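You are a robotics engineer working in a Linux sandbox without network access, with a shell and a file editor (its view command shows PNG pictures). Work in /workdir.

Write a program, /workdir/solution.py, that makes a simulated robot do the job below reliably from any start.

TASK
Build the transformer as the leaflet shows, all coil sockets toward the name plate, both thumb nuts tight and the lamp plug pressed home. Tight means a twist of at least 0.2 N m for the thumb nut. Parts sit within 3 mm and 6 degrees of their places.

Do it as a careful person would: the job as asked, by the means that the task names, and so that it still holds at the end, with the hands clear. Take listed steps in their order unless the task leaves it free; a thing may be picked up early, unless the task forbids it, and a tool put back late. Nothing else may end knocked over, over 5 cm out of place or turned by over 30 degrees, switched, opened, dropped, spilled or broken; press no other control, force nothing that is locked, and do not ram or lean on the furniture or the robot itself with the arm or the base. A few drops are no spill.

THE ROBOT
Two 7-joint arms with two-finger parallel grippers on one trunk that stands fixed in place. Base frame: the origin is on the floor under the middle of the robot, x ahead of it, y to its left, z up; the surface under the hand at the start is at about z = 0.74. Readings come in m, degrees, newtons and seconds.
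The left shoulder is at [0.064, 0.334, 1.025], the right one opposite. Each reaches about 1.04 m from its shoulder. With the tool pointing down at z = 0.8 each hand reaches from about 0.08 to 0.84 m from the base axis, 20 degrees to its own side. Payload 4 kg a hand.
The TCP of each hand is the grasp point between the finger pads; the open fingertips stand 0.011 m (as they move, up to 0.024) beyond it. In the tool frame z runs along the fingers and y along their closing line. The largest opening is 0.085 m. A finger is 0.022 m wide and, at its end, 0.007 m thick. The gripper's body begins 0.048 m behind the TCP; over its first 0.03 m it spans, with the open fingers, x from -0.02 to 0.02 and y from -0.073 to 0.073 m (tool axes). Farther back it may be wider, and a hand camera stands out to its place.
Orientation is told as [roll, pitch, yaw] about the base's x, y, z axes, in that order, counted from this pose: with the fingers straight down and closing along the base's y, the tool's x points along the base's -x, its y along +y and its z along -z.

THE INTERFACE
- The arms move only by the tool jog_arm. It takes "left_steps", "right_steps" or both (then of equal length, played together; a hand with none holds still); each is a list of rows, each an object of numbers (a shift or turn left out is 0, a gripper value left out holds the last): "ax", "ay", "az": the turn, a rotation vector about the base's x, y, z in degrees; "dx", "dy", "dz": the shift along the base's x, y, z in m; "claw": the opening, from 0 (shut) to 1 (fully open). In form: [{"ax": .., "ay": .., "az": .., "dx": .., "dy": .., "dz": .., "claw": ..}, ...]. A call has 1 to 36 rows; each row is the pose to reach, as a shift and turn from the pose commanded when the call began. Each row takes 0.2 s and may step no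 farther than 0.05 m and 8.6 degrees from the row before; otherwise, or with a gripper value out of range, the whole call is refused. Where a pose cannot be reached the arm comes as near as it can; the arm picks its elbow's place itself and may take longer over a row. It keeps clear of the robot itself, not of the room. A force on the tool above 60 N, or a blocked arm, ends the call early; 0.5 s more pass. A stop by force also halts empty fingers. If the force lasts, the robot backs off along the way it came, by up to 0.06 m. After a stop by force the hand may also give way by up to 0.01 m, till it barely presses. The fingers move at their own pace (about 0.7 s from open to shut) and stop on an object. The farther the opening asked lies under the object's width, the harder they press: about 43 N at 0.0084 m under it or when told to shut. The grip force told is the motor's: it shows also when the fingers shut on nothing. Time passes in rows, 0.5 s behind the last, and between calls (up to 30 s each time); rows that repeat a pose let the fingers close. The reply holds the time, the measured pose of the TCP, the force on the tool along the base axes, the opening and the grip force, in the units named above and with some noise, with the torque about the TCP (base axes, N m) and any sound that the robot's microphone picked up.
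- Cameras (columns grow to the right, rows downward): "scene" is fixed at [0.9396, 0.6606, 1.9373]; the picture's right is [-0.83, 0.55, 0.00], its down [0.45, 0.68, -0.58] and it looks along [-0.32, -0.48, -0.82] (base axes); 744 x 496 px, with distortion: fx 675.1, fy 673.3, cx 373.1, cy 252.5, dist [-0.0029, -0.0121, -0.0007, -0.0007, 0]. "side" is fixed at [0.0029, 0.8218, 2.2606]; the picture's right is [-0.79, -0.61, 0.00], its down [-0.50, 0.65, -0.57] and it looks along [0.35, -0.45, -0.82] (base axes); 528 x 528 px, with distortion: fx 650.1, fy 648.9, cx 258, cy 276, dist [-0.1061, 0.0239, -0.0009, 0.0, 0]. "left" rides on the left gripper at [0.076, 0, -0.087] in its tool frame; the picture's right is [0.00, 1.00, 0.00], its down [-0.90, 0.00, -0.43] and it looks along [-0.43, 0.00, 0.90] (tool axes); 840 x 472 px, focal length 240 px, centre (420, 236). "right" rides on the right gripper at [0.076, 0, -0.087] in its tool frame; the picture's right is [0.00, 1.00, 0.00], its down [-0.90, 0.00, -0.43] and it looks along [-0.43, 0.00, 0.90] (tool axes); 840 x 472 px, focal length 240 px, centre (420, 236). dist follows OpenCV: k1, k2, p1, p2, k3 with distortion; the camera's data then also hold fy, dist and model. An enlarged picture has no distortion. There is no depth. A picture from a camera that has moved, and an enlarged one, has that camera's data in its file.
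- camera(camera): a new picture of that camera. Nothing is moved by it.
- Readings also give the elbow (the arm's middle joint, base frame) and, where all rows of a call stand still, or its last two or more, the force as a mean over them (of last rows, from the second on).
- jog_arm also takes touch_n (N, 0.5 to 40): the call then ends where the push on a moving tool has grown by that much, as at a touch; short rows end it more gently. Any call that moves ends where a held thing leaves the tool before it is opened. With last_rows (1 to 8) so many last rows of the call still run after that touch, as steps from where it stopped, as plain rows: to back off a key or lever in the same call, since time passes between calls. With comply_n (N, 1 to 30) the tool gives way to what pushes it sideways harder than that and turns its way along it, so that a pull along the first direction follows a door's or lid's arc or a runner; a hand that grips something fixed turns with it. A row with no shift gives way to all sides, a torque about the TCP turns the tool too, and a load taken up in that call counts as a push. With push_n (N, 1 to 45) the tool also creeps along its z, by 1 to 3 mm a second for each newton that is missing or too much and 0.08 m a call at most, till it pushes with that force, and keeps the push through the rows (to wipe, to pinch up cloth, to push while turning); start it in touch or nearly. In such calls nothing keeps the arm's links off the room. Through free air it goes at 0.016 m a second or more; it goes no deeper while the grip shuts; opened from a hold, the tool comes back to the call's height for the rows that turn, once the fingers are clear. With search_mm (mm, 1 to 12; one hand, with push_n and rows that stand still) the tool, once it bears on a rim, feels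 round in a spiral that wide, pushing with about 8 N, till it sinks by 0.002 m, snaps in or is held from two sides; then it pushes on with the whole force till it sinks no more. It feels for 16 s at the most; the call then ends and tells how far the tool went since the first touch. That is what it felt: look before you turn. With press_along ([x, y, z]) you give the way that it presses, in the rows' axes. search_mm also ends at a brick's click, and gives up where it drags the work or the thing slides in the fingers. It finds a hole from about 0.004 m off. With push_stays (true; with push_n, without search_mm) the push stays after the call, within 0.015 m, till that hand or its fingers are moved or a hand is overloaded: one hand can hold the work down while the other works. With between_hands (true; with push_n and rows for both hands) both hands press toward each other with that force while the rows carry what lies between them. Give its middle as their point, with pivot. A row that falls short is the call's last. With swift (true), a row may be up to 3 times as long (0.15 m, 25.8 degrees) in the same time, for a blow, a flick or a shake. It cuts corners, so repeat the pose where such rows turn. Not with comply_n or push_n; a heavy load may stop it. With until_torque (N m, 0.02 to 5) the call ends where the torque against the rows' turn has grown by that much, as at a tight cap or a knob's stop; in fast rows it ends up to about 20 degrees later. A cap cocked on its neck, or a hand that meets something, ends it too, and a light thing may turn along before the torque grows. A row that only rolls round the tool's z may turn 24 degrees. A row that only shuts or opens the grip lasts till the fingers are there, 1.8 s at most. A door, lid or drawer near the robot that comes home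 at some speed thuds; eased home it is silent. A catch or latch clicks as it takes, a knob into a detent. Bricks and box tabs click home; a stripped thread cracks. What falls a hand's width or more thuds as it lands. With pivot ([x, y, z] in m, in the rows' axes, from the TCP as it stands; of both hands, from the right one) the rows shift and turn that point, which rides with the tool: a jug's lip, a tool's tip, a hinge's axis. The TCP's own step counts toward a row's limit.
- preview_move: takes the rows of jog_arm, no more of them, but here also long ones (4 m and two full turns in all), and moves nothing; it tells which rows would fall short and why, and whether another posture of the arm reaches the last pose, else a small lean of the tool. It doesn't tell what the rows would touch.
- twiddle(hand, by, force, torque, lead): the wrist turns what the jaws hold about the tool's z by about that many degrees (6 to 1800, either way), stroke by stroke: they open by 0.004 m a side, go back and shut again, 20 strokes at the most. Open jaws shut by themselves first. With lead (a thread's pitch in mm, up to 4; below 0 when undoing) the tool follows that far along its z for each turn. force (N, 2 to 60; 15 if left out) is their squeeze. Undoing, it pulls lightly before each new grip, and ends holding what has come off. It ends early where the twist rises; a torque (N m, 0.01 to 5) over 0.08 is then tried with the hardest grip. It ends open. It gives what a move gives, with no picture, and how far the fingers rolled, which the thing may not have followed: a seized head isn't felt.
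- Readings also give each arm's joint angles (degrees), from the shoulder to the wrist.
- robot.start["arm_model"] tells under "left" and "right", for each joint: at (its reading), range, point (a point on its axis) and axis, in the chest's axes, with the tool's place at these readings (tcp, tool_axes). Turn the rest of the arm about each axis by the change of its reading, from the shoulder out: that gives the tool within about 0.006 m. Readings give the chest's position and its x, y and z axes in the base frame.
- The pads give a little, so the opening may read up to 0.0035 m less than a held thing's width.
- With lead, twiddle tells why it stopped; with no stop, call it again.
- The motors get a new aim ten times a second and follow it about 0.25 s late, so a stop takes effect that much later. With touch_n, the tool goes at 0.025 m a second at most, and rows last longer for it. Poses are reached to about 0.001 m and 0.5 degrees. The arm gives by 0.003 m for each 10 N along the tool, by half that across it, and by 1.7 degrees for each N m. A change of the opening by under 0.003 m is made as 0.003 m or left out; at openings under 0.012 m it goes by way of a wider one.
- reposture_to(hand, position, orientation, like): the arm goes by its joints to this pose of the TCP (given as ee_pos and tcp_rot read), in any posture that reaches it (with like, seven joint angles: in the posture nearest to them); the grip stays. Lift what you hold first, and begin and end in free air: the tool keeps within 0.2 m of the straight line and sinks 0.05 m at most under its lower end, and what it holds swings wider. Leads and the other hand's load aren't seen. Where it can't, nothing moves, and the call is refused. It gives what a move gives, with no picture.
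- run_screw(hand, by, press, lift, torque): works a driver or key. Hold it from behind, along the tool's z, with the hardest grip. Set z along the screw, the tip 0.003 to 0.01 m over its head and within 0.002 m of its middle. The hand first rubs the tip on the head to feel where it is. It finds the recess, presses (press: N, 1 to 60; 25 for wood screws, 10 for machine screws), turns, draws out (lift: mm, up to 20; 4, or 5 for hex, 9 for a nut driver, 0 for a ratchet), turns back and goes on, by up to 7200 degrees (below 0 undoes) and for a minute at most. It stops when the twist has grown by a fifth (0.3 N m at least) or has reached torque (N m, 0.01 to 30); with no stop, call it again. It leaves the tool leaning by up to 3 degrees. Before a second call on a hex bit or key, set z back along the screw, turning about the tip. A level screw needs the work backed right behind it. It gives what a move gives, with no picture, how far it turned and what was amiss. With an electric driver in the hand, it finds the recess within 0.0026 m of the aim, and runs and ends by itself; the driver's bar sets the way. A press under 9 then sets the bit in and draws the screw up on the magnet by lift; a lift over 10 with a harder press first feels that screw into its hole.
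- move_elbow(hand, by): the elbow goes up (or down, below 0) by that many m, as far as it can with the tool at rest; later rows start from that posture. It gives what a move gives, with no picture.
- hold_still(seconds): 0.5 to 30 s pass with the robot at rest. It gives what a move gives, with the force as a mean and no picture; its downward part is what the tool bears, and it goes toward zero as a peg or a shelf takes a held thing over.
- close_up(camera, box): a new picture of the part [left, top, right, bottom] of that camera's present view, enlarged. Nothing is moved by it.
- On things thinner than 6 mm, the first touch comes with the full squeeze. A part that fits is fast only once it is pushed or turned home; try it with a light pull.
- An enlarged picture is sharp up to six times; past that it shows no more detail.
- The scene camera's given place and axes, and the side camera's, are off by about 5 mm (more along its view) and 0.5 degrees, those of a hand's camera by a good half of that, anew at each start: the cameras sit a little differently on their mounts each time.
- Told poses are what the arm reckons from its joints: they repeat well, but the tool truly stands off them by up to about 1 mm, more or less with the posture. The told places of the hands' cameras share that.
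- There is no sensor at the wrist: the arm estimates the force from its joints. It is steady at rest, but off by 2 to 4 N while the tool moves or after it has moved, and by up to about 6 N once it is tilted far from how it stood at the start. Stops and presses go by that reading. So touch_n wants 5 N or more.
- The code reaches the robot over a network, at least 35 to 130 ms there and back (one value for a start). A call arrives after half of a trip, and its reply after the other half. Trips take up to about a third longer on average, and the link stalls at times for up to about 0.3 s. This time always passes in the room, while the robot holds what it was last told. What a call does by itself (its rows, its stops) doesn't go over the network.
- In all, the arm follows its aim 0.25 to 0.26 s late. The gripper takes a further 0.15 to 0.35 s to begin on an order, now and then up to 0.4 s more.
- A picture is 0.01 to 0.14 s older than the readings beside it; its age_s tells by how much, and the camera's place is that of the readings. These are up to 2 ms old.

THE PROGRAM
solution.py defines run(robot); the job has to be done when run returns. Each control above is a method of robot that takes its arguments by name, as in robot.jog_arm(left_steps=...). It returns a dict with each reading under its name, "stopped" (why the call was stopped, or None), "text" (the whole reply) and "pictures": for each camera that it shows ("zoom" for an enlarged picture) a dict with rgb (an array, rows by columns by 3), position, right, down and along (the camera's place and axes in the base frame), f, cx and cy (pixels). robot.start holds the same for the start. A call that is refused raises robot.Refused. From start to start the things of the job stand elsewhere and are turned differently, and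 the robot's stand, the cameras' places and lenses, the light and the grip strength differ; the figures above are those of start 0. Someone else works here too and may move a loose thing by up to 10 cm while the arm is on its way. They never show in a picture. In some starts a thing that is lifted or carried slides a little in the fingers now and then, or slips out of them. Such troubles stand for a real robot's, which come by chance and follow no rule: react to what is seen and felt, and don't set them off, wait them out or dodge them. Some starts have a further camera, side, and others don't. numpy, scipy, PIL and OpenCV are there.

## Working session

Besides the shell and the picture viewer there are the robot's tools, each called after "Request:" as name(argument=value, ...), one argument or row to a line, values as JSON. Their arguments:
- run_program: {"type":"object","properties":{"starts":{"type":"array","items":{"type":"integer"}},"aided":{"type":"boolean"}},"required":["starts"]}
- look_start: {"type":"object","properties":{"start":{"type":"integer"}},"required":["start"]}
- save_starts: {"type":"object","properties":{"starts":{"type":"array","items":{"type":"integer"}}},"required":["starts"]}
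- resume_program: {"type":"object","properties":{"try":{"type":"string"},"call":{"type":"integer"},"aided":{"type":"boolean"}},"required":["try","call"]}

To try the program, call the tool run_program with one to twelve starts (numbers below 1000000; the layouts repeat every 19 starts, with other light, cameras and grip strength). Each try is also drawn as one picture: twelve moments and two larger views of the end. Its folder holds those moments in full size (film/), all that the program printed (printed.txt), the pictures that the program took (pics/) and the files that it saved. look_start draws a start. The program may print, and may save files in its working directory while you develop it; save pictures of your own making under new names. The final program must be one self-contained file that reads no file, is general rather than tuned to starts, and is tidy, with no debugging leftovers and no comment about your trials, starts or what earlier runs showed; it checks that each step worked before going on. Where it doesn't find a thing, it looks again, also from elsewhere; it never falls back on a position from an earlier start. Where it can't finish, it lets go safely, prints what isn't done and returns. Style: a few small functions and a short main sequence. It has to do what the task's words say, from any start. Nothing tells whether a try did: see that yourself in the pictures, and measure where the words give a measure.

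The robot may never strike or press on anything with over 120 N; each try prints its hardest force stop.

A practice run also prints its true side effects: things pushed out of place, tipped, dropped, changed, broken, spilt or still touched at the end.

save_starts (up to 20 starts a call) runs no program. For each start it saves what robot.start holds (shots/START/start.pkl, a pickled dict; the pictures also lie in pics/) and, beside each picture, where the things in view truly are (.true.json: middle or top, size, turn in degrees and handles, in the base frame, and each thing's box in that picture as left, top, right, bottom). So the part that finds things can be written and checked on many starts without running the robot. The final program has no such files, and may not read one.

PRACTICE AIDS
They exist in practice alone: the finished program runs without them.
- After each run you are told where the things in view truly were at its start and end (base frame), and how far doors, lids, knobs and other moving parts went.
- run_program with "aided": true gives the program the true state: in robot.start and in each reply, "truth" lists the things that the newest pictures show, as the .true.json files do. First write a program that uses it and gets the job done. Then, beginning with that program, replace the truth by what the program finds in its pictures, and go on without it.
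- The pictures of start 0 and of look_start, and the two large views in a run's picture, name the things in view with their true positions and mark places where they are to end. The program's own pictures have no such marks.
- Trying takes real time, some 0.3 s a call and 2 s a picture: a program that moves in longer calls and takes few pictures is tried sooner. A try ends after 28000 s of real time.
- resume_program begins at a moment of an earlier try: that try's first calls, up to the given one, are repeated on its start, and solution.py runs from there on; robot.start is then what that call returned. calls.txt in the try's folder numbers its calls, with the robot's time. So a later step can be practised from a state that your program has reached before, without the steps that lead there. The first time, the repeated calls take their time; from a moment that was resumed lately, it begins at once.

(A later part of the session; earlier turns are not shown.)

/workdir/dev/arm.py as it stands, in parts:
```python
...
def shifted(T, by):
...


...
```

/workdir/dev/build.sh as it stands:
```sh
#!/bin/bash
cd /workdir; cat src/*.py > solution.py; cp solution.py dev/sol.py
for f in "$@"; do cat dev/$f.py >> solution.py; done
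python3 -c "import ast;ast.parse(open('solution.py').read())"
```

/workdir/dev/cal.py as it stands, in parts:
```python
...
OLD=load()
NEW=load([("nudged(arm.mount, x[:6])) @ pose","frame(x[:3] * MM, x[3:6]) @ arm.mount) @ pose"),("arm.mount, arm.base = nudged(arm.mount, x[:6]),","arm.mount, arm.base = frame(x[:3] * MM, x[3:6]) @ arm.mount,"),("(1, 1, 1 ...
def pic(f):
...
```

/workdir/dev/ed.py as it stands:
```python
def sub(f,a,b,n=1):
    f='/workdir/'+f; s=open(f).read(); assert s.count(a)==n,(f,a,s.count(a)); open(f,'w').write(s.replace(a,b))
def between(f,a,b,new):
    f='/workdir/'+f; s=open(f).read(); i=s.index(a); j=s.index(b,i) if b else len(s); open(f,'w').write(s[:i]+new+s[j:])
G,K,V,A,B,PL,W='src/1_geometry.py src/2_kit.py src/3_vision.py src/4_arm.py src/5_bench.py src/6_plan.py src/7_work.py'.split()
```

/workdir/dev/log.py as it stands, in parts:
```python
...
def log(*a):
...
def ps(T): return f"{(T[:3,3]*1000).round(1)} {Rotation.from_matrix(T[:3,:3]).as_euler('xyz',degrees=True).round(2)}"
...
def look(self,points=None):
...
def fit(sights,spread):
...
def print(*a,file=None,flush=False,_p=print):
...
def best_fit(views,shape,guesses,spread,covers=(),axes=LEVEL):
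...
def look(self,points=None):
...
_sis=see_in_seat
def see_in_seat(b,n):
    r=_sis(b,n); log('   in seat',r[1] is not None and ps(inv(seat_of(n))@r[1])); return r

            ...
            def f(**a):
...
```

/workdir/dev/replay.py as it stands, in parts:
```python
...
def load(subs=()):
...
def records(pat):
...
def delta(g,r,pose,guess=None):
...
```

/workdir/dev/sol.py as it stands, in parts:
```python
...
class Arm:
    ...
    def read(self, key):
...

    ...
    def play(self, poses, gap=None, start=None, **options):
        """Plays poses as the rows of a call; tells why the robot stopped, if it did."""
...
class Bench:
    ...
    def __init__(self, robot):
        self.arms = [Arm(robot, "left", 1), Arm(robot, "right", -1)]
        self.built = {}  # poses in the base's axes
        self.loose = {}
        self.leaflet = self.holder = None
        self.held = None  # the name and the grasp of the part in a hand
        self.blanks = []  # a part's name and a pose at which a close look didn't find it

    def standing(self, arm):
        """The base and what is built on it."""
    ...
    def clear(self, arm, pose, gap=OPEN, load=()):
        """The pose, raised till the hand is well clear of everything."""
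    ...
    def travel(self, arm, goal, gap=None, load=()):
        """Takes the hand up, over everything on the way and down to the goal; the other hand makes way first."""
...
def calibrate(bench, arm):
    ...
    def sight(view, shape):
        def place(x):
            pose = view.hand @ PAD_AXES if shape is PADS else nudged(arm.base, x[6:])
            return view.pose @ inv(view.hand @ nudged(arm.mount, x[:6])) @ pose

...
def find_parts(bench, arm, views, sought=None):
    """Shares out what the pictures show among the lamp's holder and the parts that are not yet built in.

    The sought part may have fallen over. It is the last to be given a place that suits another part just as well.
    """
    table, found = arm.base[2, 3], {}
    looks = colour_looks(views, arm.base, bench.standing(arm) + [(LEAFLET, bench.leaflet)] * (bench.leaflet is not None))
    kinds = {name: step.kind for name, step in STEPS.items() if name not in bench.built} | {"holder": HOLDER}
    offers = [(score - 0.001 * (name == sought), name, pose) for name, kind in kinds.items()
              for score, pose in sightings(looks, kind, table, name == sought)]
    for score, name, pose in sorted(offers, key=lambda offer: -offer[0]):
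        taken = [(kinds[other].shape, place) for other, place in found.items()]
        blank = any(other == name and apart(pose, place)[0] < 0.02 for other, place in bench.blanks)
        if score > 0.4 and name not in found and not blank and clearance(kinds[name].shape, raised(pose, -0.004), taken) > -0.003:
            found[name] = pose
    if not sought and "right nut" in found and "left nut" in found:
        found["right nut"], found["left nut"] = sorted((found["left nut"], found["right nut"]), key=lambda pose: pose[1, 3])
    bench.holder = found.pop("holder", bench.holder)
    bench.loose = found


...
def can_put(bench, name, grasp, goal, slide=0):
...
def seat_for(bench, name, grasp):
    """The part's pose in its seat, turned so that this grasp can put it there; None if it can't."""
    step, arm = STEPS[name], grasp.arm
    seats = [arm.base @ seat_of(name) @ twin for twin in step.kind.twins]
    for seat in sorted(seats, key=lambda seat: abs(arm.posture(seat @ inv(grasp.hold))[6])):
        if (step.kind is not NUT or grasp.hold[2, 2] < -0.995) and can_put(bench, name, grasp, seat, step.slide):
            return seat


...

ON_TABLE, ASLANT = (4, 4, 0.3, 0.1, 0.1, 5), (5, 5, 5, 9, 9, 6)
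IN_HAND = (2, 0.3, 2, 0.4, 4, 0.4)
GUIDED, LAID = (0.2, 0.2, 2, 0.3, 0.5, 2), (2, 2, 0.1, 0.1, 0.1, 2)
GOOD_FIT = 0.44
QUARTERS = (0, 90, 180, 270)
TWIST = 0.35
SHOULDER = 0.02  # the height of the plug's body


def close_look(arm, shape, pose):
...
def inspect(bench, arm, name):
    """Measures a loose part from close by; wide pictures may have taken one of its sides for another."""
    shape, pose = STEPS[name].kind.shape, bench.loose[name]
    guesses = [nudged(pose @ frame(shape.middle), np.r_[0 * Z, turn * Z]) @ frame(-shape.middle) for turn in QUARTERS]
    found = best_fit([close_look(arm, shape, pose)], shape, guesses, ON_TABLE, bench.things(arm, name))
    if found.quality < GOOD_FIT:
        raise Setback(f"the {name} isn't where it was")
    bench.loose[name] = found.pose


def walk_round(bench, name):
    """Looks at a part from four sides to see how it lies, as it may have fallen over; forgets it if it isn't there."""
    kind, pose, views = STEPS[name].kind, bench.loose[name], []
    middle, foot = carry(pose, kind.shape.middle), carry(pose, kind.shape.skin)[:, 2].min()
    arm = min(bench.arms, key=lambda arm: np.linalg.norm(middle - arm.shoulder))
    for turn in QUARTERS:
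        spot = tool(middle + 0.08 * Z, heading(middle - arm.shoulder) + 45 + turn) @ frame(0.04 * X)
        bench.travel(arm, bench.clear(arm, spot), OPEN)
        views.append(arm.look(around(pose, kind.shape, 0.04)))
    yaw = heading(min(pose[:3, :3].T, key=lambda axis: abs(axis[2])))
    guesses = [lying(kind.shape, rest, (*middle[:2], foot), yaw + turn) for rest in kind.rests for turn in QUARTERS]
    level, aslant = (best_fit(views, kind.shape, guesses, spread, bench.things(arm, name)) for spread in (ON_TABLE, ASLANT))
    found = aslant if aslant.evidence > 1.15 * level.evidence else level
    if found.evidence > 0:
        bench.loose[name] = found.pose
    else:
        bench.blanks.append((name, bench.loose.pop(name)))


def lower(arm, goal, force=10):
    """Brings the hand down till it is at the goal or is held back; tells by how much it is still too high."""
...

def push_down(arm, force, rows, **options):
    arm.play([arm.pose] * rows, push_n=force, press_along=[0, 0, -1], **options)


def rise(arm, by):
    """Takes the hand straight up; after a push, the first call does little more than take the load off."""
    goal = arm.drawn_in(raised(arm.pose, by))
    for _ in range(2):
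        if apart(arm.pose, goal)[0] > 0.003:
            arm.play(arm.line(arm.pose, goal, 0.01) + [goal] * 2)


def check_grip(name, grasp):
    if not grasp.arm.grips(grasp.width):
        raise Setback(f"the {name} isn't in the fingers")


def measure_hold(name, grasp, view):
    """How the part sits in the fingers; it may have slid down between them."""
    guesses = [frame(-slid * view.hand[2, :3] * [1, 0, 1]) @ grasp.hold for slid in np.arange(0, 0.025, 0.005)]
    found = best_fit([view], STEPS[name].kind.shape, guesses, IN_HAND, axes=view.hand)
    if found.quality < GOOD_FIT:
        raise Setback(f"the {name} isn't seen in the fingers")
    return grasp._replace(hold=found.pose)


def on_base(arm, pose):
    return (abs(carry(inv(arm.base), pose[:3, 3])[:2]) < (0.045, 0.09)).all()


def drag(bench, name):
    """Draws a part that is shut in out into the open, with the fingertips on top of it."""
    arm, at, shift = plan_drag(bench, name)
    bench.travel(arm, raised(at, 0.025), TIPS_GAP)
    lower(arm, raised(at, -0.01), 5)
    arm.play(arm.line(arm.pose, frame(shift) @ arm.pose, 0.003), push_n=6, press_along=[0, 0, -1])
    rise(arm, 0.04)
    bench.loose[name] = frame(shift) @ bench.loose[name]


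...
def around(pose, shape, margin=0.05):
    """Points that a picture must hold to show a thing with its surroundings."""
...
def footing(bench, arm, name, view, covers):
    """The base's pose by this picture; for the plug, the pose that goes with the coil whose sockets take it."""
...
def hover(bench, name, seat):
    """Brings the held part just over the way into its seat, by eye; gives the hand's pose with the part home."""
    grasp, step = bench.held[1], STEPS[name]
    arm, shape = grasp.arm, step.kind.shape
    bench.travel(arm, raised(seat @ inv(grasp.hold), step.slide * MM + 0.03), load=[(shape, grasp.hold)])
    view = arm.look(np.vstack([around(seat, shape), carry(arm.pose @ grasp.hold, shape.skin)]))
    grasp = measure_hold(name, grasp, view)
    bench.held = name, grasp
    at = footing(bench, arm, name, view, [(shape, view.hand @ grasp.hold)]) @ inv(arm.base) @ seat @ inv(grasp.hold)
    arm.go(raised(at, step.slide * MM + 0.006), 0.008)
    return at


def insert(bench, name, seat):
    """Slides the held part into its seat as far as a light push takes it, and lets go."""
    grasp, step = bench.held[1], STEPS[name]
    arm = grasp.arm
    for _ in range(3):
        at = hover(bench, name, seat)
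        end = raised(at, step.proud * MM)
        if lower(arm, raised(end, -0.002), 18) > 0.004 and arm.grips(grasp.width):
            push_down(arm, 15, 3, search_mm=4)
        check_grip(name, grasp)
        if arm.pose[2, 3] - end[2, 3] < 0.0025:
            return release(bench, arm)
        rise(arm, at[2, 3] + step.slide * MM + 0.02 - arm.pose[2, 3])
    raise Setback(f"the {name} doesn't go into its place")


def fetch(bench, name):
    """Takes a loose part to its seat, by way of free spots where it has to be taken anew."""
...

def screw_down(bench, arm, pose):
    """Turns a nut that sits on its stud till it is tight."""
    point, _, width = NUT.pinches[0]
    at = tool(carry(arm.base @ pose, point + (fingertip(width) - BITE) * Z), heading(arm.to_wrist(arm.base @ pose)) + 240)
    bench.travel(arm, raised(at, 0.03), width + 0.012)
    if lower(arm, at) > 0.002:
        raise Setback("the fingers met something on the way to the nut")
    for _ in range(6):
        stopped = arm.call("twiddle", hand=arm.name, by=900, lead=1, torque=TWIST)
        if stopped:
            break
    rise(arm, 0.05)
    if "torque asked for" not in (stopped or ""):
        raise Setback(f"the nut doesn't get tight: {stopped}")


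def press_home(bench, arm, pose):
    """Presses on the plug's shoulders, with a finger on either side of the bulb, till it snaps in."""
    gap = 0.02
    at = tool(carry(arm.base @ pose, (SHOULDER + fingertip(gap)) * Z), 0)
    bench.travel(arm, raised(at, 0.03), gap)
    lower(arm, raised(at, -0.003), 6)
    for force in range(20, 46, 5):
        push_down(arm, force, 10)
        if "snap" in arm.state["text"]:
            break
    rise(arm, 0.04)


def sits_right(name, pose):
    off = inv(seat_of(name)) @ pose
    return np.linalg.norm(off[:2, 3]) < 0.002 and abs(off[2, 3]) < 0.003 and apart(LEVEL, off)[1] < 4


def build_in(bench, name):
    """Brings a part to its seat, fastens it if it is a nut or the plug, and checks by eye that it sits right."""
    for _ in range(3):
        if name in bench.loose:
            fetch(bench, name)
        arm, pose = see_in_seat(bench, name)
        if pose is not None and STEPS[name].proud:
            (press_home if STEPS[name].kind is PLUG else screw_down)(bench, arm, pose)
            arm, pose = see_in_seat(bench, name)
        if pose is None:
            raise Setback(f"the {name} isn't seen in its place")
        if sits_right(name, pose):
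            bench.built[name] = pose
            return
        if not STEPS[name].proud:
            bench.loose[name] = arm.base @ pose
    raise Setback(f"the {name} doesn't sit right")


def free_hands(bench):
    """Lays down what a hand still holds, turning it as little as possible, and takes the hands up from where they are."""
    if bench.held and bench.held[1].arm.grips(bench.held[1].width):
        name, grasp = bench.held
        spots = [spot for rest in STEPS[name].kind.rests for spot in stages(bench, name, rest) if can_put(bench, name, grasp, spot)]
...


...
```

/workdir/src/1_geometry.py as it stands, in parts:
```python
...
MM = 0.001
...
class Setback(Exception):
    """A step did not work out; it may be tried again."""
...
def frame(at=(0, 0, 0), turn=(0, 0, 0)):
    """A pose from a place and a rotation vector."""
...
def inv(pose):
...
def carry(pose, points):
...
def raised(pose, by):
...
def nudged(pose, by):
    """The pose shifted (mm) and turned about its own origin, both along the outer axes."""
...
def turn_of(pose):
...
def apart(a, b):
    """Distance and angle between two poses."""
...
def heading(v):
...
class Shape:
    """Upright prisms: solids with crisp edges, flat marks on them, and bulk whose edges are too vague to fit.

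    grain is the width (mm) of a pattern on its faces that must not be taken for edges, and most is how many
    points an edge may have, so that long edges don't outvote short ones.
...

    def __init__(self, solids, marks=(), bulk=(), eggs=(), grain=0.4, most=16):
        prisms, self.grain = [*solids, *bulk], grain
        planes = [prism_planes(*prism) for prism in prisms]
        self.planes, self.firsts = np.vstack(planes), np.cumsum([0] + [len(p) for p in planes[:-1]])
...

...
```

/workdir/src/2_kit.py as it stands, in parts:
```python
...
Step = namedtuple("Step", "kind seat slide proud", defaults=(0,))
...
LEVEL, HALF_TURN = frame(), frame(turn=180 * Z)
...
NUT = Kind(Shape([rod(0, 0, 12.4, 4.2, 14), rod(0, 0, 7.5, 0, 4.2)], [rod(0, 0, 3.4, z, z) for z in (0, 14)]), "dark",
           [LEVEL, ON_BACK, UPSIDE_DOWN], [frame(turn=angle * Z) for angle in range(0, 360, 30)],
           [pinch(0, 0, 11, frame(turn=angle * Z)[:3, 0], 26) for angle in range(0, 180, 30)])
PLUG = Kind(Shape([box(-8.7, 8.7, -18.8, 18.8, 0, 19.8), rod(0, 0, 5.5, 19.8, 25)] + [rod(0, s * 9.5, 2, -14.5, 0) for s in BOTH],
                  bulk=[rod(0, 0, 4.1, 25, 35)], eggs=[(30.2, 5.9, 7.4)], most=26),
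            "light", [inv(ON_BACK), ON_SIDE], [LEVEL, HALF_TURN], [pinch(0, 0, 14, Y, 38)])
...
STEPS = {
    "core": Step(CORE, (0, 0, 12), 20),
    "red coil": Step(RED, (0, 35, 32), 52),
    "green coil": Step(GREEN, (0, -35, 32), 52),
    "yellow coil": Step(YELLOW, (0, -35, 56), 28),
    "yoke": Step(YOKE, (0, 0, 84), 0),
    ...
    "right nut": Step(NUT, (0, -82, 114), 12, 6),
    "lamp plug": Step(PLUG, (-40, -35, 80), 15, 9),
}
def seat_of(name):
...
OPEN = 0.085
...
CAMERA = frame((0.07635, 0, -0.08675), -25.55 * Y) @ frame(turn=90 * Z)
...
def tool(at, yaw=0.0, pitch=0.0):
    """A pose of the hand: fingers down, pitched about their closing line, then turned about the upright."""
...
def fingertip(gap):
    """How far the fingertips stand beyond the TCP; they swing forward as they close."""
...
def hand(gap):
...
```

```bash
cd /workdir && for s in 46 40 37; do echo "-- $s"; awk '/== lamp plug/{f=1} f' runs/021_start$s/log.txt | grep -E "push_n|\|S|in seat|>>" | sed -E 's/ q\[[^]]*\]//; s/ M\[[^]]*\]//' | cut -c1-330 | head -28; done
```

```text
-- 46
   in seat [ 0.2 -0.7 12.4] [0.19 0.3  0.27]
  #272 t947.9 r jog_10 {'push_n': 20, 'press_along': [0, 0, -1]} -> [595.    5.3 870.4] [ 0.1 -0.1  0.1] F[2.5 0.2 2.5] g20.3/0.0 L0.24 stopped in row 3 (right hand): the force on the tool passed its limit at 146 N (the readings are from after the stop); the commanded pose is now the m |S
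  #273 t949.0 r jog_10 {'push_n': 25, 'press_along': [0, 0, -1]} -> [595.4   4.5 862.8] [-0.1 -0.6  0.1] F[ 0.1 -0.7  2.2] g20.3/0.2 L0.24 stopped in row 4 (right hand): the force on the tool passed its limit at 104 N (the readings are from after the stop); the commanded pose is now the m |S
  #274 t950.0 r jog_10 {'push_n': 30, 'press_along': [0, 0, -1]} -> [595.7   7.  870.9] [-0.1 -1.1  0.2] F[ 0.5 -0.9  2.3] g20.3/0.0 L0.24 stopped in row 2 (right hand): the force on the tool passed its limit at 121 N (the readings are from after the stop); the commanded pose is now the m |S
  #275 t951.5 r jog_10 {'push_n': 35, 'press_along': [0, 0, -1]} -> [592.9   7.  863.5] [-0.4 -0.5  0.1] F[ 3.  -1.1  9.1] g20.3/0.3 L0.24 stopped in row 3 (right hand): the force on the tool passed its limit at 164 N (the readings are from after the stop); the commanded pose is now the m |S
  #276 t952.7 r jog_10 {'push_n': 40, 'press_along': [0, 0, -1]} -> [588.7   9.7 863. ] [ 0.1 -1.   0.4] F[-0.2  1.8  1.4] g20.3/0.0 L0.24 stopped in row 4 (right hand): the force on the tool passed its limit at 137 N (the readings are from after the stop); the commanded pose is now the m |S
  #277 t954.0 r jog_10 {'push_n': 45, 'press_along': [0, 0, -1]} -> [580.9  16.5 865.4] [ 0.6 -1.4  1. ] F[-10.9   2.2   3.8] g20.7/0.0 L0.24 stopped in row 4 (right hand): the force on the tool passed its limit at 119 N (the readings are from after the stop); the commanded pose is now the m |S
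  #278 t954.8 r jog_7  -> [580.5  17.3 864.2] [ 0.6 -1.8  0.9] F[-5.5 -0.6  3.2] g28.9/25.9 L0.24 stopped in row 1 (right hand): the force on the tool passed its limit at 335 N (the readings are from after the stop); the commanded pose is now the m |S
   in seat [0.  0.7 8.8] [-0.15  0.05 -0.3 ]
   in seat [ 0.2  0.6 11.6] [-0.12 -0.06 -0.48]
  #286 t969.4 r jog_10 {'push_n': 20, 'press_along': [0, 0, -1]} -> [595.6   9.1 862.9] [ 0.3 -0.5 -0.1] F[8.8 2.8 2.9] g19.9/0.7 L0.24 stopped in row 4 (right hand): the force on the tool passed its limit at 69 N (the readings are from after the stop); the commanded pose is now the me |S
  #287 t970.6 r jog_10 {'push_n': 25, 'press_along': [0, 0, -1]} -> [594.2  11.4 866.1] [ 0.  -0.7  0. ] F[2.2 2.  2. ] g24.2/10.2 L0.24 stopped in row 4 (right hand): the force on the tool passed its limit at 152 N (the readings are from after the stop); the commanded pose is now the m |S
  #288 t972.4 r jog_10 {'push_n': 30, 'press_along': [0, 0, -1]} -> [593.2  17.6 857.7] [ 0.7 -0.8 -0. ] F[-14.7   5.9  10.8] g31.2/30.7 L0.24 stopped in row 7 (right hand): the force on the tool passed its limit at 71 N (the readings are from after the stop); the commanded pose is now the me |S
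  #289 t974.0 r jog_10 {'push_n': 35, 'press_along': [0, 0, -1]} -> [540.   14.6 759.1] [-0.5 16.7  0.2] F[ 9.2 10.4 -0.8] g40.6/19.5 L0.24 stopped in row 6 (right hand): the force on the tool passed its limit at 982 N (the readings are from after the stop); the commanded pose is now the m |S
  #290 t974.6 r jog_10 {'push_n': 40, 'press_along': [0, 0, -1]} -> [384.2  92.  750.9] [14.2 48.4  3.8] F[-1.8 16.8 26.2] g41.7/14.2 L0.27 heard: thud, thud, thud, thud stopped in row 1 (right hand): the arm was blocked; the commanded pose is now the measured one |S
  #291 t977.2 r jog_10 {'push_n': 45, 'press_along': [0, 0, -1]} -> [432.9 107.4 802.4] [15.4 31.6  6.1] F[0.2 1.4 0.5] g35.5/16.6 L0.27 heard: thud 
   in seat False
>> lamp plug: the lamp plug isn't seen in its place
   in seat False
>> lamp plug: the lamp plug isn't seen in its place
   in seat False
>> lamp plug: the lamp plug isn't seen in its place
   in seat False
>> lamp plug: the lamp plug isn't seen in its place
   in seat False
>> lamp plug: the lamp plug isn't seen in its place
   in seat False
>> lamp plug: the lamp plug isn't seen in its place
-- 40
  #223 t826.8 l jog_3 {'push_n': 15, 'press_along': [0, 0, -1], 'search_mm': 4} -> [ 526.8 -143.7  845.9] [ -3.7 -62.8   1.6] F[ 0.7  2.7 -1.7] g38.0/48.0 L0.43 the left tool went since the first touch: [-0.0011, 0.0026, -0.0063] stopped in row 3 (left hand): it sank and bears again, or is held from two sides; the commanded pose
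   in seat [-0.1  0.6  5.9] [-0.3  -0.33  0.44]
  #231 t844.0 l jog_10 {'push_n': 20, 'press_along': [0, 0, -1]} -> [ 545.5 -146.4  869. ] [-0.4 -0.3 -0.2] F[-3.2  3.3 19.5] g19.6/1.3 L0.30 
  #232 t846.5 l jog_10 {'push_n': 25, 'press_along': [0, 0, -1]} -> [ 545.6 -146.9  868.8] [-0.3 -0.3  0. ] F[-5.2  5.3 24.1] g20.0/2.1 L0.30 
  #233 t849.1 l jog_10 {'push_n': 30, 'press_along': [0, 0, -1]} -> [ 545.8 -146.7  868.5] [-0.4 -0.4  0.1] F[-6.1  5.3 29.7] g20.0/2.4 L0.30 
  #234 t851.7 l jog_10 {'push_n': 35, 'press_along': [0, 0, -1]} -> [ 545.8 -147.   868.1] [-0.4 -0.5  0.2] F[-7.6  6.7 34.9] g20.4/3.5 L0.30 
  #235 t854.3 l jog_10 {'push_n': 40, 'press_along': [0, 0, -1]} -> [ 545.7 -147.4  867.5] [-0.4 -0.6  0.4] F[-8.9  8.1 39.8] g20.4/4.1 L0.30 
  #236 t856.8 l jog_10 {'push_n': 45, 'press_along': [0, 0, -1]} -> [ 545.6 -147.6  867.1] [-0.4 -0.7  0.5] F[-10.6   9.8  44.9] g20.8/5.9 L0.30 
   in seat [ 0.  -0.1  5. ] [-0.01 -0.51  0.06]
   in seat [ 0.  -0.1  5.2] [-0.03 -0.54  0.08]
  #245 t873.4 l jog_10 {'push_n': 20, 'press_along': [0, 0, -1]} -> [ 545.8 -147.   868. ] [ 0.  -0.   0.4] F[-5.6  6.4 19.9] g20.8/1.7 L0.31 
  #246 t875.9 l jog_10 {'push_n': 25, 'press_along': [0, 0, -1]} -> [ 546.9 -147.5  867.8] [-0.1 -0.1  0.6] F[-6.   6.8 24.9] g18.0/5.3 L0.31 
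  #247 t878.5 l jog_10 {'push_n': 30, 'press_along': [0, 0, -1]} -> [ 546.7 -147.5  867.7] [-0.1 -0.3  0.6] F[-7.7  8.3 29.9] g18.0/5.7 L0.31 
  #248 t881.1 l jog_10 {'push_n': 35, 'press_along': [0, 0, -1]} -> [ 546.6 -147.6  867.5] [-0.2 -0.4  0.7] F[-9.   9.7 34.8] g18.0/5.5 L0.31 
  #249 t883.6 l jog_10 {'push_n': 40, 'press_along': [0, 0, -1]} -> [ 546.6 -147.8  867.4] [-0.2 -0.4  0.9] F[-10.4  11.1  39.8] g18.0/5.5 L0.31 
  #250 t886.2 l jog_10 {'push_n': 45, 'press_along': [0, 0, -1]} -> [ 546.7 -147.9  867. ] [-0.1 -0.5  1. ] F[-11.8  12.4  45. ] g18.4/6.0 L0.31 
  #251 t887.8 l jog_7  -> [ 545.8 -145.7  870.7] [0.4 0.2 0.1] F[ 0.4  1.1 -0.1] g20.4/0.1 L0.31 stopped in row 6 (left hand): the held thing left the tool; the commanded pose is now the measured one |S
   in seat [ 0.  -0.2  4.7] [ 0.08 -0.51 -0.16]
   in seat [ 0.1 -0.2  4.5] [ 0.07 -0.52 -0.12]
  #259 t902.5 l jog_10 {'push_n': 20, 'press_along': [0, 0, -1]} -> [ 545.9 -146.2  867.7] [-0.1 -0.7 -0.2] F[-5.1  5.3 19.6] g20.4/2.0 L0.31 
  #260 t905.0 l jog_10 {'push_n': 25, 'press_along': [0, 0, -1]} -> [ 546.2 -146.5  867.6] [-0.3 -0.4  0.1] F[-6.4  6.3 24.8] g20.8/2.9 L0.31 
  #261 t907.6 l jog_10 {'push_n': 30, 'press_along': [0, 0, -1]} -> [ 546.5 -145.9  867.3] [-0.2 -0.4  0.2] F[-8.1  8.9 29.5] g18.4/6.4 L0.31 
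  #262 t910.2 l jog_10 {'push_n': 35, 'press_along': [0, 0, -1]} -> [ 546.4 -145.9  867.2] [-0.2 -0.5  0.3] F[-9.5  9.5 34.6] g18.4/6.7 L0.31 
  #263 t912.7 l jog_10 {'push_n': 40, 'press_along': [0, 0, -1]} -> [ 546.4 -146.   867.1] [-0.3 -0.6  0.3] F[-11.   11.1  39.6] g18.4/6.5 L0.31 
  #264 t915.3 l jog_10 {'push_n': 45, 'press_along': [0, 0, -1]} -> [ 547.3 -146.5  863.3] [-0.4 -0.8  0.2] F[-11.2  12.   45.1] g18.4/6.3 L0.31 heard: snap 
   in seat [ 0.  -0.1  0.9] [-0.   -0.45 -0.01]
-- 37awk: fatal: cannot open file `runs/021_start37/log.txt' for reading: No such file or directory
```

```bash
cd /workdir && for d in runs/019_* runs/021_*; do echo -n "$(basename $d) "; awk '/== lamp plug/{f=1} f' $d/log.txt | grep -E "jog_10 .'push_n" | sed -E 's/ q\[[^]]*\]//; s/ M\[[^]]*\]//; s/.*t[0-9.]+ (.) jog_10 ..push_n.: ([0-9]+).*(F\[[^]]*\]) (g[0-9.\/]+) L[0-9.-]+/\1 \2 \3/' | cut -c1-50 | tail -2 | tr '\n' '|'; echo; done
```

```text
019_start19 
019_start21 l 40 F[-9.9  6.3 40.3] |l 45 F[-6.5  5.4 46.6] heard: snap |
019_start22 l 25 F[-5.8  5.  24.8] |l 30 F[-2.3  4.5 29.7] heard: snap |
019_start24 l 35 F[-5.   3.6 34.7] |l 40 F[-6.2  6.2 40.9] heard: snap |
019_start25 l 20 F[-1.9  4.  20.1] |l 25 F[-2.   4.2 24.5] heard: snap |
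019_start26 
019_start28 l 30 F[-3.5  3.9 30.3] |l 35 F[-4.2  3.9 35.2] heard: snap |
019_start31 r 25 F[-1.6 -2.  25.7] |r 30 F[-1.1 -2.9 30.3] heard: snap |
019_start32 l 30 F[-8.8  1.6 29.6] |l 35 F[-8.5  3.  35.4] heard: snap |
019_start34 
019_start35 l 30 F[-5.7  2.5 30.9] |l 35 F[-7.3  4.7 35.7] heard: snap |
019_start37 r 40 F[-9.9 -5.4 39.9] |r 45 F[-11.   -7.6  44.4] heard: snap |
021_start19 r 20 F[-3.7 -2.3 19.2] heard: snap |
021_start26 r 20 F[-2.9 -3.6 19.4] |r 25 F[-3.7 -3.8 26.2] heard: snap |
021_start34 r 40 F[-7.9 -6.  39.8] |r 45 F[-9.5 -7.1 44.7] |
021_start38 r 20 F[-5.6 -1.2 19.6] |r 25 F[-9.2 -4.4 26. ] heard: snap |
021_start39 r 30 F[-7.9 -5.3 30.6] |r 35 F[-6.5 -4.6 32.7] heard: snap |
021_start40 l 40 F[-11.   11.1  39.6] |l 45 F[-11.2  12.   45.1] heard: snap |
021_start41 l 25 F[-6.   4.1 25. ] |l 30 F[-7.2  5.9 29.8] heard: snap |
021_start42 l 30 F[-5.9  4.1 30.1] |l 35 F[-6.6  6.2 34.9] heard: snap |
021_start43 r 30 F[-7.6 -5.  30.6] |r 35 F[-6.6 -3.1 34.8] heard: snap |
021_start44 l 35 F[-8.9  4.9 35.4] |l 40 F[-9.6  6.3 39.9] heard: snap |
021_start45 r 25 F[-8.4 -1.8 24.7] |r 30 F[-8.6 -3.7 30. ] heard: snap |
021_start46 r 40 F[-1.8 16.8 26.2] heard: thud, thud, thud, th|r 45 F[0.2 1.4 0.5] heard: thud |
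```

```bash
cd /workdir/dev && cat > e5.py <<'EOF'
from ed import *
sub(G,'''"""Upright prisms: solids with crisp edges, flat marks on them, and bulk whose edges are too vague to fit.

    grain is''','''"""Upright prisms: solids with crisp edges, flat marks on them, and bulk whose edges are too vague to fit.

    eggs are round bodies of which only the outline is fitted. grain is''')
between(G,'    eggs are round','    """\n\n    def __init__','''    eggs are round bodies, fitted by their outline. grain is the width (mm) of a pattern on the faces that must not
    be taken for edges, and most is how many points an edge may have, so that long edges don't outvote short ones.
''')
sub(K,'Step(PLUG, (-40, -35, 80), 15, 9)','Step(PLUG, (-40, -35, 80), 15, 7)')
# 1
sub(B,'inv(view.hand @ nudged(arm.mount, x[:6])) @ pose','inv(view.hand @ frame(x[:3] * MM, x[3:6]) @ arm.mount) @ pose')
sub(B,'arm.mount, arm.base = nudged(arm.mount, x[:6]),','arm.mount, arm.base = frame(x[:3] * MM, x[3:6]) @ arm.mount,')
sub(B,'(1, 1, 1, 0.4, 0.4, 0.4, 2, 2, 2, 0.1, 0.1, 0.6)','(0.15, 0.15, 0.15, 0.3, 0.5, 0.3, 2, 2, 1, 0.1, 0.1, 0.6)')
sub(B,'''        blank = any(other == name and apart(pose, place)[0] < 0.02 for other, place in bench.blanks)
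''','''        middle = carry(pose, kinds[name].shape.middle)
        blank = any(other == name and np.linalg.norm(middle - point) < 0.02 for other, point in bench.blanks)
''')
sub(B,"# a part's name and a pose at which a close look didn't find it","# a part's name and a point at which a close look didn't find it")
sub(W,'''        bench.blanks.append((name, bench.loose.pop(name)))''','''        bench.blanks.append((name, middle))
        del bench.loose[name]''')
# 5
sub(PL,'''    """The part's pose in its seat, turned so that this grasp can put it there; None if it can't."""''',
'''    """The part's pose in its seat, turned so that this grasp can put it there with the seat in sight; else None."""''')
sub(PL,'''        if (step.kind is not NUT or grasp.hold[2, 2] < -0.995) and can_put(bench, name, grasp, seat, step.slide):
''','''        in_sight = (seat @ inv(grasp.hold) @ CAMERA)[2, 2] < -0.65
        if in_sight and (step.kind is not NUT or grasp.hold[2, 2] < -0.995) and can_put(bench, name, grasp, seat, step.slide):
''')
between(W,'ON_TABLE, ASLANT','GOOD_FIT','''# How far a part may be off where it is expected: in mm along x, y and z, and in degrees about them.
ON_TABLE, ASLANT, IN_SEAT = (4, 4, 0.3, 0.1, 0.1, 5), (5, 5, 5, 9, 9, 6), (1.5, 1.5, 2, 1.5, 1.5, 2)
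HELD, SLID, SHIFTED = (0.15, 0.15, 0.15, 0.3, 0.3, 0.3), (0.15, 0.15, 1.5, 0.3, 0.3, 0.3), (2, 0.3, 2, 0.4, 4, 0.4)
''')
sub(W,'''SHOULDER = 0.02  # the height of the plug's body
''','''SHOULDER = 0.02  # the height of the plug's body
GIVE = 0.15 * MM  # how far the arm gives across the tool for each newton
''')
# 2
sub(W,'''    shape, pose = STEPS[name].kind.shape, bench.loose[name]
    guesses = [nudged(''','''    shape, pose = STEPS[name].kind.shape, bench.loose[name]
    height = carry(pose, shape.skin)[:, 2].min() - arm.base[2, 3]
    if height < 0.004:  # each arm reckons the table's height a little differently
        pose = raised(pose, -height)
    guesses = [nudged(''')
# 4
between(W,'def measure_hold','def on_base','''def measure_hold(name, grasp, view):
    """How the part sits in the fingers: as it did, unless the picture clearly shows that it has slid down or shifted."""
    shape, axes = STEPS[name].kind.shape, frame(turn=(heading(view.hand[:, 1]) - 90) * Z)
    guesses = [raised(inv(axes) @ view.hand @ grasp.hold, -slid) for slid in np.arange(0, 0.025, 0.004)]
    found = best_fit([view], shape, guesses[:1], HELD, axes=axes)
    for spread in (SLID, SHIFTED):
        other = best_fit([view], shape, guesses, spread, axes=axes)
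        if other.evidence > max(found.evidence, 1.2 * found.evidence) + 5:
            found = other
    if found.quality < GOOD_FIT:
        raise Setback(f"the {name} isn't seen in the fingers")
    return grasp._replace(hold=inv(view.hand) @ axes @ found.pose)


''')
# 3
sub(W,'''    check_grip(name, grasp)
    grasp = measure_hold(''','''    check_grip(name, grasp)
    miss = inv(arm.pose) @ grasp.pose  # the pads take the part along only across their own plane
    grasp = grasp._replace(hold=frame(miss[:3, 3] * [1, 0, 1], turn_of(miss) * Y) @ grasp.hold)
    grasp = measure_hold(''')
# 6
sub(W,'''    bench.travel(arm, raised(seat @ inv(grasp.hold), step.slide * MM + 0.03), load=[(shape, grasp.hold)])
''','''    aside = -0.03 * X * (step.kind is PLUG)  # else the plug would hide its sockets
    bench.travel(arm, frame(aside + (step.slide * MM + 0.03) * Z) @ seat @ inv(grasp.hold), load=[(shape, grasp.hold)])
''')
# 7
sub(W,'lower(arm, raised(end, -0.002), 18) > 0.004 and','lower(arm, raised(end, -0.003), 18) > 0.005 and')
sub(W,'''            push_down(arm, 15, 3, search_mm=4)
''','''            arm.play([arm.pose] * 3, push_n=15, press_along=DOWNWARD, search_mm=4)
''')
between(W,'def push_down','def rise','')
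sub(W,'push_n=6, press_along=[0, 0, -1])','push_n=6, press_along=DOWNWARD)')
sub(W,'TWIST = 0.35\n','DOWNWARD = [0, 0, -1]\nTWIST = 0.35\n')
# 8
between(W,'def see_in_seat','def screw_down','''def see_in_seat(bench, arm, name):
    """Looks at a part's seat from two sides; gives the pose, in the base's axes, of the part in it or on the way in."""
    step, seat, views = STEPS[name], arm.base @ seat_of(name), []
    shape = step.kind.shape
    for yaw in sorted((120, 240), key=lambda yaw: apart(tool(seat[:3, 3], yaw), arm.pose)[1]):
        bench.travel(arm, bench.clear(arm, tool(carry(seat, (shape.high + 0.055) * Z), yaw)), OPEN)
        view = arm.look(around(seat, shape))
        view.pose = arm.base @ inv(footing(bench, arm, name, view, [(shape, seat)])) @ view.pose
        views.append(view)
    guesses = [raised(seat, up * MM) for up in range(0, step.slide + 1, 5)]
    found = best_fit(views, shape, guesses, IN_SEAT, bench.standing(arm))
    if found.quality < GOOD_FIT:
        raise Setback(f"the {name} isn't seen in its place")
    return inv(arm.base) @ found.pose


''')
# 9
between(W,'def press_home','def free_hands','''def press_home(bench, arm, pose):
    """Presses on the plug's shoulders, with a finger on either side of the bulb, harder and harder till it snaps in."""
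    gap = 0.02
    at = tool(carry(arm.base @ pose, (SHOULDER + fingertip(gap)) * Z), 180)
    bench.travel(arm, raised(at, 0.03), gap)
    lower(arm, raised(at, -0.003), 6)
    for force in range(20, 46, 5):
        straight = frame(GIVE * arm.read("ft_force") * [1, 1, 0]) @ arm.pose
        if arm.play([straight] * 10, push_n=force, press_along=DOWNWARD) or "snap" in arm.state["text"]:
            break
    else:
        arm.play([raised(arm.pose, -0.0025)] * 5)
    rise(arm, 0.04)


def sits_right(name, pose, proud=0, tilt=4):
    """Whether a part is in line with its seat and stands out of it by no more than so many mm."""
    off = inv(seat_of(name)) @ pose
    return np.linalg.norm(off[:2, 3]) < 0.002 and -3 < off[2, 3] / MM < proud + 2.5 and apart(LEVEL, off)[1] < tilt


def build_in(bench, name):
    """Brings a part to its seat, fastens it if it is a nut or the plug, and checks by eye that it sits right."""
    step = STEPS[name]
    for _ in range(3):
        if name in bench.loose:
            fetch(bench, name)
        arm = min(bench.arms, key=lambda arm: arm.parked)
        pose = see_in_seat(bench, arm, name)
        ready = step.proud and sits_right(name, pose, step.proud, 7)
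        if ready:
            (press_home if step.kind is PLUG else screw_down)(bench, arm, pose)
            pose = see_in_seat(bench, arm, name)
        if sits_right(name, pose):
            bench.built[name] = pose
            return
        if not ready:
            bench.loose[name] = arm.base @ pose
    raise Setback(f"the {name} doesn't sit right")


''')
sub('dev/log.py','''def see_in_seat(b,n):
    r=_sis(b,n); log('   in seat',r[1] is not None and ps(inv(seat_of(n))@r[1])); return r''','''def see_in_seat(b,a,n):
    r=_sis(b,a,n); log('   in seat',ps(inv(seat_of(n))@r)); return r''')
EOF
python3 e5.py && cd .. && dev/build.sh log && grep -n "IN_HAND\|GUIDED\|LAID\|push_down" src/* ; cat dev/replay.py; (timeout 500 python3 dev/pl.py | cut -c1-260 | head -30)
```

```text
import pickle,sys,glob,time,collections,numpy as np,cv2
def load(subs=()):
    src=''.join(open(f).read() for f in sorted(glob.glob('/workdir/src/*.py')))
    for a,b in subs:
        assert a in src,a; src=src.replace(a,b)
    g={'__name__':'sol'}; exec(src,g); return g
def records(pat):
    for d in sorted(glob.glob('/workdir/runs/'+pat)):
        try: R=pickle.load(open(d+'/fits.pkl','rb'))
        except FileNotFoundError: continue
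        for r in R: r['dir']=d; yield r
_V={}
def view(g,r):
    key=(r['dir'],r['n'])
    if _V.get('k')!=key:
        T=r['hand']@g['CAMERA']; pic=dict(rgb=cv2.imread(f"{r['dir']}/v{r['n']:03d}.png")[:,:,::-1],f=r['f'],cx=r['centre'][0]+.5,cy=r['centre'][1]+.5,position=T[:3,3],right=T[:3,0],down=T[:3,1],along=T[:3,2])
        _V['k']=key; _V['pic']=pic
    return g['View'](_V['pic'],np.linalg.inv(r['hand'])@r['pose'],r['gap'])
def shape(g,n): s=g[n]; return s.shape if hasattr(s,'colour') else s
def refit(g,r,guess=None,spread=None):
    return g['fit_pose']([view(g,r)],shape(g,r['shape']),r['guess'] if guess is None else guess,r['spread'] if spread is None else spread,[(shape(g,n),p) for n,p in r['covers']],r['axes'])
def delta(g,r,pose,guess=None):
    guess=r['guess'] if guess is None else guess
    m=np.r_[shape(g,r['shape']).middle,1]; return np.r_[(pose@m-guess@m)[:3]*1000,g['turn_of'](pose@np.linalg.inv(guess))]
0 leaf cor l20:-174/0>-270/0 red l55:-220/0>-90/0 gre r55:-106/20>-270/20 yel r76:-192/0>-90/0 yok l20:-99/0>90/0 cla l22:-152/0>90/0 lef l26:-181/0>-210/0 rig r26:-169/0>-150/0 lam r38:-39/45>-180/45 0.6s
1 leaf cor l20:-102/0>90/0 red r55:-255/0>-90/0 gre r55:-263/0>90/0 yel r76:-178/0>-90/0 yok l20:-250/0>-270/0 cla l22:-139/0>90/0 lef l26:-176/0>-210/0 rig *l26:-194/10>-120/10+l26:-180/0>-210/0 lam *r38:-243/10>0/10+r38:0/45>-180/45 1.1s
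2 leaf cor l20:-110/0>90/0 red l55:90/0>90/0 gre r55:-107/0>90/0 yel r76:-154/0>90/0 yok r20:-136/0>-90/0 cla l22:-143/0>90/0 lef l26:-184/0>-210/0 rig r26:-175/0>-150/0 lam l38:32/30>-180/60 0.4s
3 leaf cor r20:-94/0>-90/0 red l55:-209/0>-90/0 gre r55:-156/0>-90/0 yel r76:-256/0>-90/0 yok l20:-146/0>90/0 cla l22:-211/0>90/0 lef l26:-185/0>-210/0 rig r26:-190/0>-150/0 lam *r38:-266/0>-180/0+l38:0/30>-180/60 0.5s
4 leaf cor l20:-144/0>90/0 red l55:-170/0>-270/0 gre l55:-181/0>-270/0 yel r76:-106/0>-90/0 yok l20:-189/0>90/0 cla l22:-249/20>-270/20 lef l26:-190/0>-210/0 rig r26:-191/0>-150/0 lam l38:-20/45>-180/45 0.4s
5 leaf cor l20:-138/0>90/0 red l55:-252/0>90/0 gre r55:-119/0>-90/0 yel r76:-228/0>-90/0 yok l20:-262/0>-270/0 cla r22:-183/0>-90/0 lef l26:-195/0>-210/0 rig r26:-180/0>-150/0 lam l38:-62/30>-180/60 0.4s
6 leaf cor l20:-125/0>90/0 red l55:-150/0>-270/0 gre r55:-266/0>-270/0 yel r76:-243/0>90/0 yok l20:-185/0>90/0 cla r22:-159/0>-90/0 lef l26:-176/0>-210/0 rig r26:-194/0>-150/0 lam l38:-90/30>-180/60 0.5s
7 leaf cor l20:-121/0>90/0 red l55:-96/0>-90/0 gre l55:-129/0>90/0 yel r76:-170/10>-90/10 yok l20:-97/0>-270/0 cla l22:-175/0>90/0 lef l26:-183/0>-210/0 rig r26:-179/0>-150/0 lam r38:-100/45>-180/45 0.4s
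8 leaf cor l20:-264/0>90/0 red l55:-176/0>90/0 gre r55:-119/0>-270/0 yel r76:-105/0>-90/0 yok l20:-232/0>-270/0 cla l22:-199/0>-270/0 lef *l26:-205/10>-180/10+l26:-180/0>-210/0 rig *r26:-165/10>-60/10+l26:-180/0>-210/0 lam *r38:55/0>0/0+r38:0/45>-180/45 1.6s
9  cor l20:-147/0>-270/0 red l55:-103/0>-90/0 gre r55:-184/0>90/0 yel r76:-142/0>90/0 yok l20:-122/0>-270/0 cla r22:-179/0>-90/0 lef l26:-177/0>-210/0 rig r26:-170/0>-150/0 lam l38:9/30>-180/60 0.4s
10  cor l20:-196/0>90/0 red l55:-150/0>-270/0 gre r55:-204/0>-90/0 yel r76:-199/10>-90/10 yok l20:-211/0>-270/0 cla r22:-212/0>-90/0 lef l26:-173/0>-210/0 rig r26:-261/0>-150/0 lam *r38:-148/0>0/0+l38:0/30>-180/60 0.6s
11  cor l20:-261/0>90/0 red l55:-164/0>-90/0 gre r55:-204/0>-90/0 yel r76:-209/0>-90/0 yok l20:-256/0>-270/0 cla r22:-191/0>-90/0 lef l26:-185/0>-210/0 rig r26:-192/0>-150/0 lam *r38:-138/0>0/0+r38:0/45>-180/45 0.5s
drag left [551.  18. 782.] 0.0 -100.0 [-45.   0.   0.]
12 leaf cor l20:-256/0>-270/0 red l55:-185/10>-90/10 gre *r55:-219/20>-90/20+r55:90/0>90/0 yel r76:-185/20>-90/20 yok l20:-193/0>-270/0 cla l22:-127/0>90/0 lef l26:-170/0>-210/0 rig r26:-186/0>-150/0 lam r38:-64/45>-180/45 1.4s
13  cor l20:-253/0>90/0 red l55:-151/0>90/0 gre r55:-121/0>90/0 yel r76:-190/0>-270/0 yok l20:-223/0>90/0 cla r22:-130/0>-90/0 lef l26:-195/0>-210/0 rig r26:-189/0>-150/0 lam l38:-92/30>-180/60 0.4s
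14 leaf cor l20:-244/0>-270/0 red l55:-138/0>90/0 gre r55:-181/0>-270/0 yel r76:-187/10>90/10 yok l20:-175/0>90/0 cla l22:-269/0>90/0 lef l26:-178/0>-210/0 rig *r26:-194/20>-210/20+l26:-180/0>-210/0 lam r38:-23/45>-180/45 0.9s
15  cor l20:-235/0>-270/0 red l55:-111/0>-90/0 gre r55:-257/0>-270/0 yel r76:-155/0>90/0 yok l20:-91/0>90/0 cla l22:-103/10>90/10 lef l26:-187/0>-210/0 rig r26:-165/0>-150/0 lam r38:79/45>-180/45 0.4s
16  cor l20:-263/0>90/0 red l55:-231/0>90/0 gre r55:-198/10>90/10 yel r76:-200/0>90/0 yok l20:-168/0>90/0 cla r22:-134/0>-90/0 lef l26:-172/0>-210/0 rig r26:-176/0>-150/0 lam *r38:-94/0>-180/0+l38:0/30>-180/60 0.7s
17  cor l20:-104/0>90/0 red l55:-227/0>90/0 gre r55:-267/0>-270/0 yel r76:-161/0>-270/0 yok l20:-147/0>-270/0 cla l22:-108/0>90/0 lef l26:-166/0>-210/0 rig r26:-169/0>-150/0 lam *r38:-105/0>-0/0+r38:0/45>-180/45 0.6s
18  cor l20:-129/0>90/0 red l55:-144/0>90/0 gre r55:-125/0>-90/0 yel r76:-189/0>90/0 yok l20:-251/0>90/0 cla l22:-256/20>-270/20 lef l26:-180/0>-210/0 rig r26:-175/0>-150/0 lam r38:-41/45>-180/45 0.3s
```

```bash
cd /workdir/dev && cat > hold3.py <<'EOF'
from replay import *
np.set_printoptions(precision=1,suppress=True,linewidth=200)
g=load(); globals().update({k:g[k] for k in 'frame inv turn_of Y apart'.split()})
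NAME={'CORE':'core','RED':'red coil','GREEN':'green coil','YELLOW':'yellow coil','YOKE':'yoke','BAR':'clamp bar','NUT':'left nut','PLUG':'lamp plug'}
bf=g['best_fit']; L=[]
def b2(*a,**k): r=bf(*a,**k); L.append(r); return r
g['best_fit']=b2
for d in sorted(glob.glob('/workdir/runs/'+sys.argv[1])):
    R=list(records(d.split('/')[-1])); groups=[]
    for r in R:
        if groups and groups[-1][0]['n']==r['n'] and groups[-1][0]['shape']==r['shape']: groups[-1].append(r)
        else: groups.append([r])
    table=None; hold=None
    for G in groups:
        r=G[0]; best=max(G,key=lambda r:r['result'][2])['result']
        if sys.argv[2]!='all' and r['shape'] not in sys.argv[2].split(','): continue
        if tuple(r['spread'])==g['ON_TABLE']: table=best[0]; hold=None; continue
        if tuple(r['spread'])!=(2, 0.3, 2, 0.4, 4, 0.4): continue
        v=view(g,r); tag='hover'
        if hold is None:
            m=inv(v.hand)@table@inv(r['guess']); hold=frame(m[:3,3]*[1,0,1],turn_of(m)*Y)@r['guess']; tag='pick '
        L.clear(); t=time.time()
        try: new=g['measure_hold'](NAME[r['shape']],g['Grasp'](None,None,hold,0),v).hold
        except g['Setback']: new=hold; tag+='!'
        e=[f.evidence for f in L]; w=0
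        for i in(1,2):
            if e[i]>max(e[w],1.2*e[w])+5: w=i
        dl=delta(g,r,new,hold)[[0,2,4]]
        if w or abs(dl).max()>.7 or L[w].quality<.55 or len(sys.argv)>3: print(d[-2:],r['shape'][:4].ljust(4),tag,w,np.round(e),f"q{L[w].quality:.2f}",dl,f'{time.time()-t:.1f}s',flush=True)
        hold=new
EOF
(timeout 550 python3 hold3.py '021_start[123]*' all > /tmp/h1.txt &  timeout 550 python3 hold3.py '021_start4*' all > /tmp/h2.txt; wait); cat /tmp/h1.txt /tmp/h2.txt | cut -c1-150 | head -70
```

```text
19 YELL hover 1 [-25. 151. 151.] q0.93 [-0.1  6.4 -0.3] 2.6s
19 PLUG hover 0 [56. 57. 58.] q0.55 [-0.1 -0.   0.1] 2.4s
26 YELL hover 1 [ 19. 150. 150.] q0.89 [-0.9  4.   0.1] 2.5s
34 CORE hover 1 [52. 82. 81.] q0.67 [-0.   4.2  0.1] 2.3s
34 YOKE hover 1 [34. 48. 48.] q0.81 [-0.1  1.9 -0.2] 1.3s
38 PLUG hover 0 [54. 64. 66.] q0.55 [-0.   0.   0.1] 2.5s
40 PLUG pick  2 [ 60.  75. 106.] q0.72 [-0.   1.1  1.5] 2.4s
41 PLUG hover 0 [75. 74. 76.] q0.50 [-0.1 -0.  -0.1] 1.9s
43 YELL hover 1 [-15. 147. 146.] q0.84 [ 0.1  5.1 -0.4] 3.1s
45 PLUG hover 0 [52. 52. 54.] q0.48 [-0.1 -0.1  0.1] 1.0s
45 PLUG hover 0 [69. 62. 64.] q0.51 [-0.1 -0.1  0.1] 1.1s
45 PLUG hover 0 [71. 71. 71.] q0.53 [ 0.1  0.  -0.1] 0.9s
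45 PLUG hover 2 [26. 17. 57.] q0.52 [-1.4  5.5  5.4] 0.8s
46 CORE pick  1 [48. 70. 71.] q0.65 [ 0.1 -2.6  0.3] 1.0s
46 RED  pick  1 [ 67.  99. 102.] q0.84 [ 0.4 -1.7 -0.2] 0.9s
46 YOKE hover 1 [34. 46. 47.] q0.81 [ 0.3 -2.1 -0.6] 0.5s
46 PLUG pick  2 [27. 64. 90.] q0.77 [-0.   6.7  7.5] 0.8s
46 PLUG hover 2 [31. 42. 61.] q0.58 [-3.1  2.7 -2.8] 0.8s
```

```bash
cd /workdir && dev/build.sh log && rm -rf /tmp/src_022 && cp -r src /tmp/src_022 && python3 -m pyflakes dev/sol.py 2>&1 | head; df -h . | tail -1
```

```text
python3.13: No module named pyflakes
/dev/vda        252G  7.3G   74G   9% /
```

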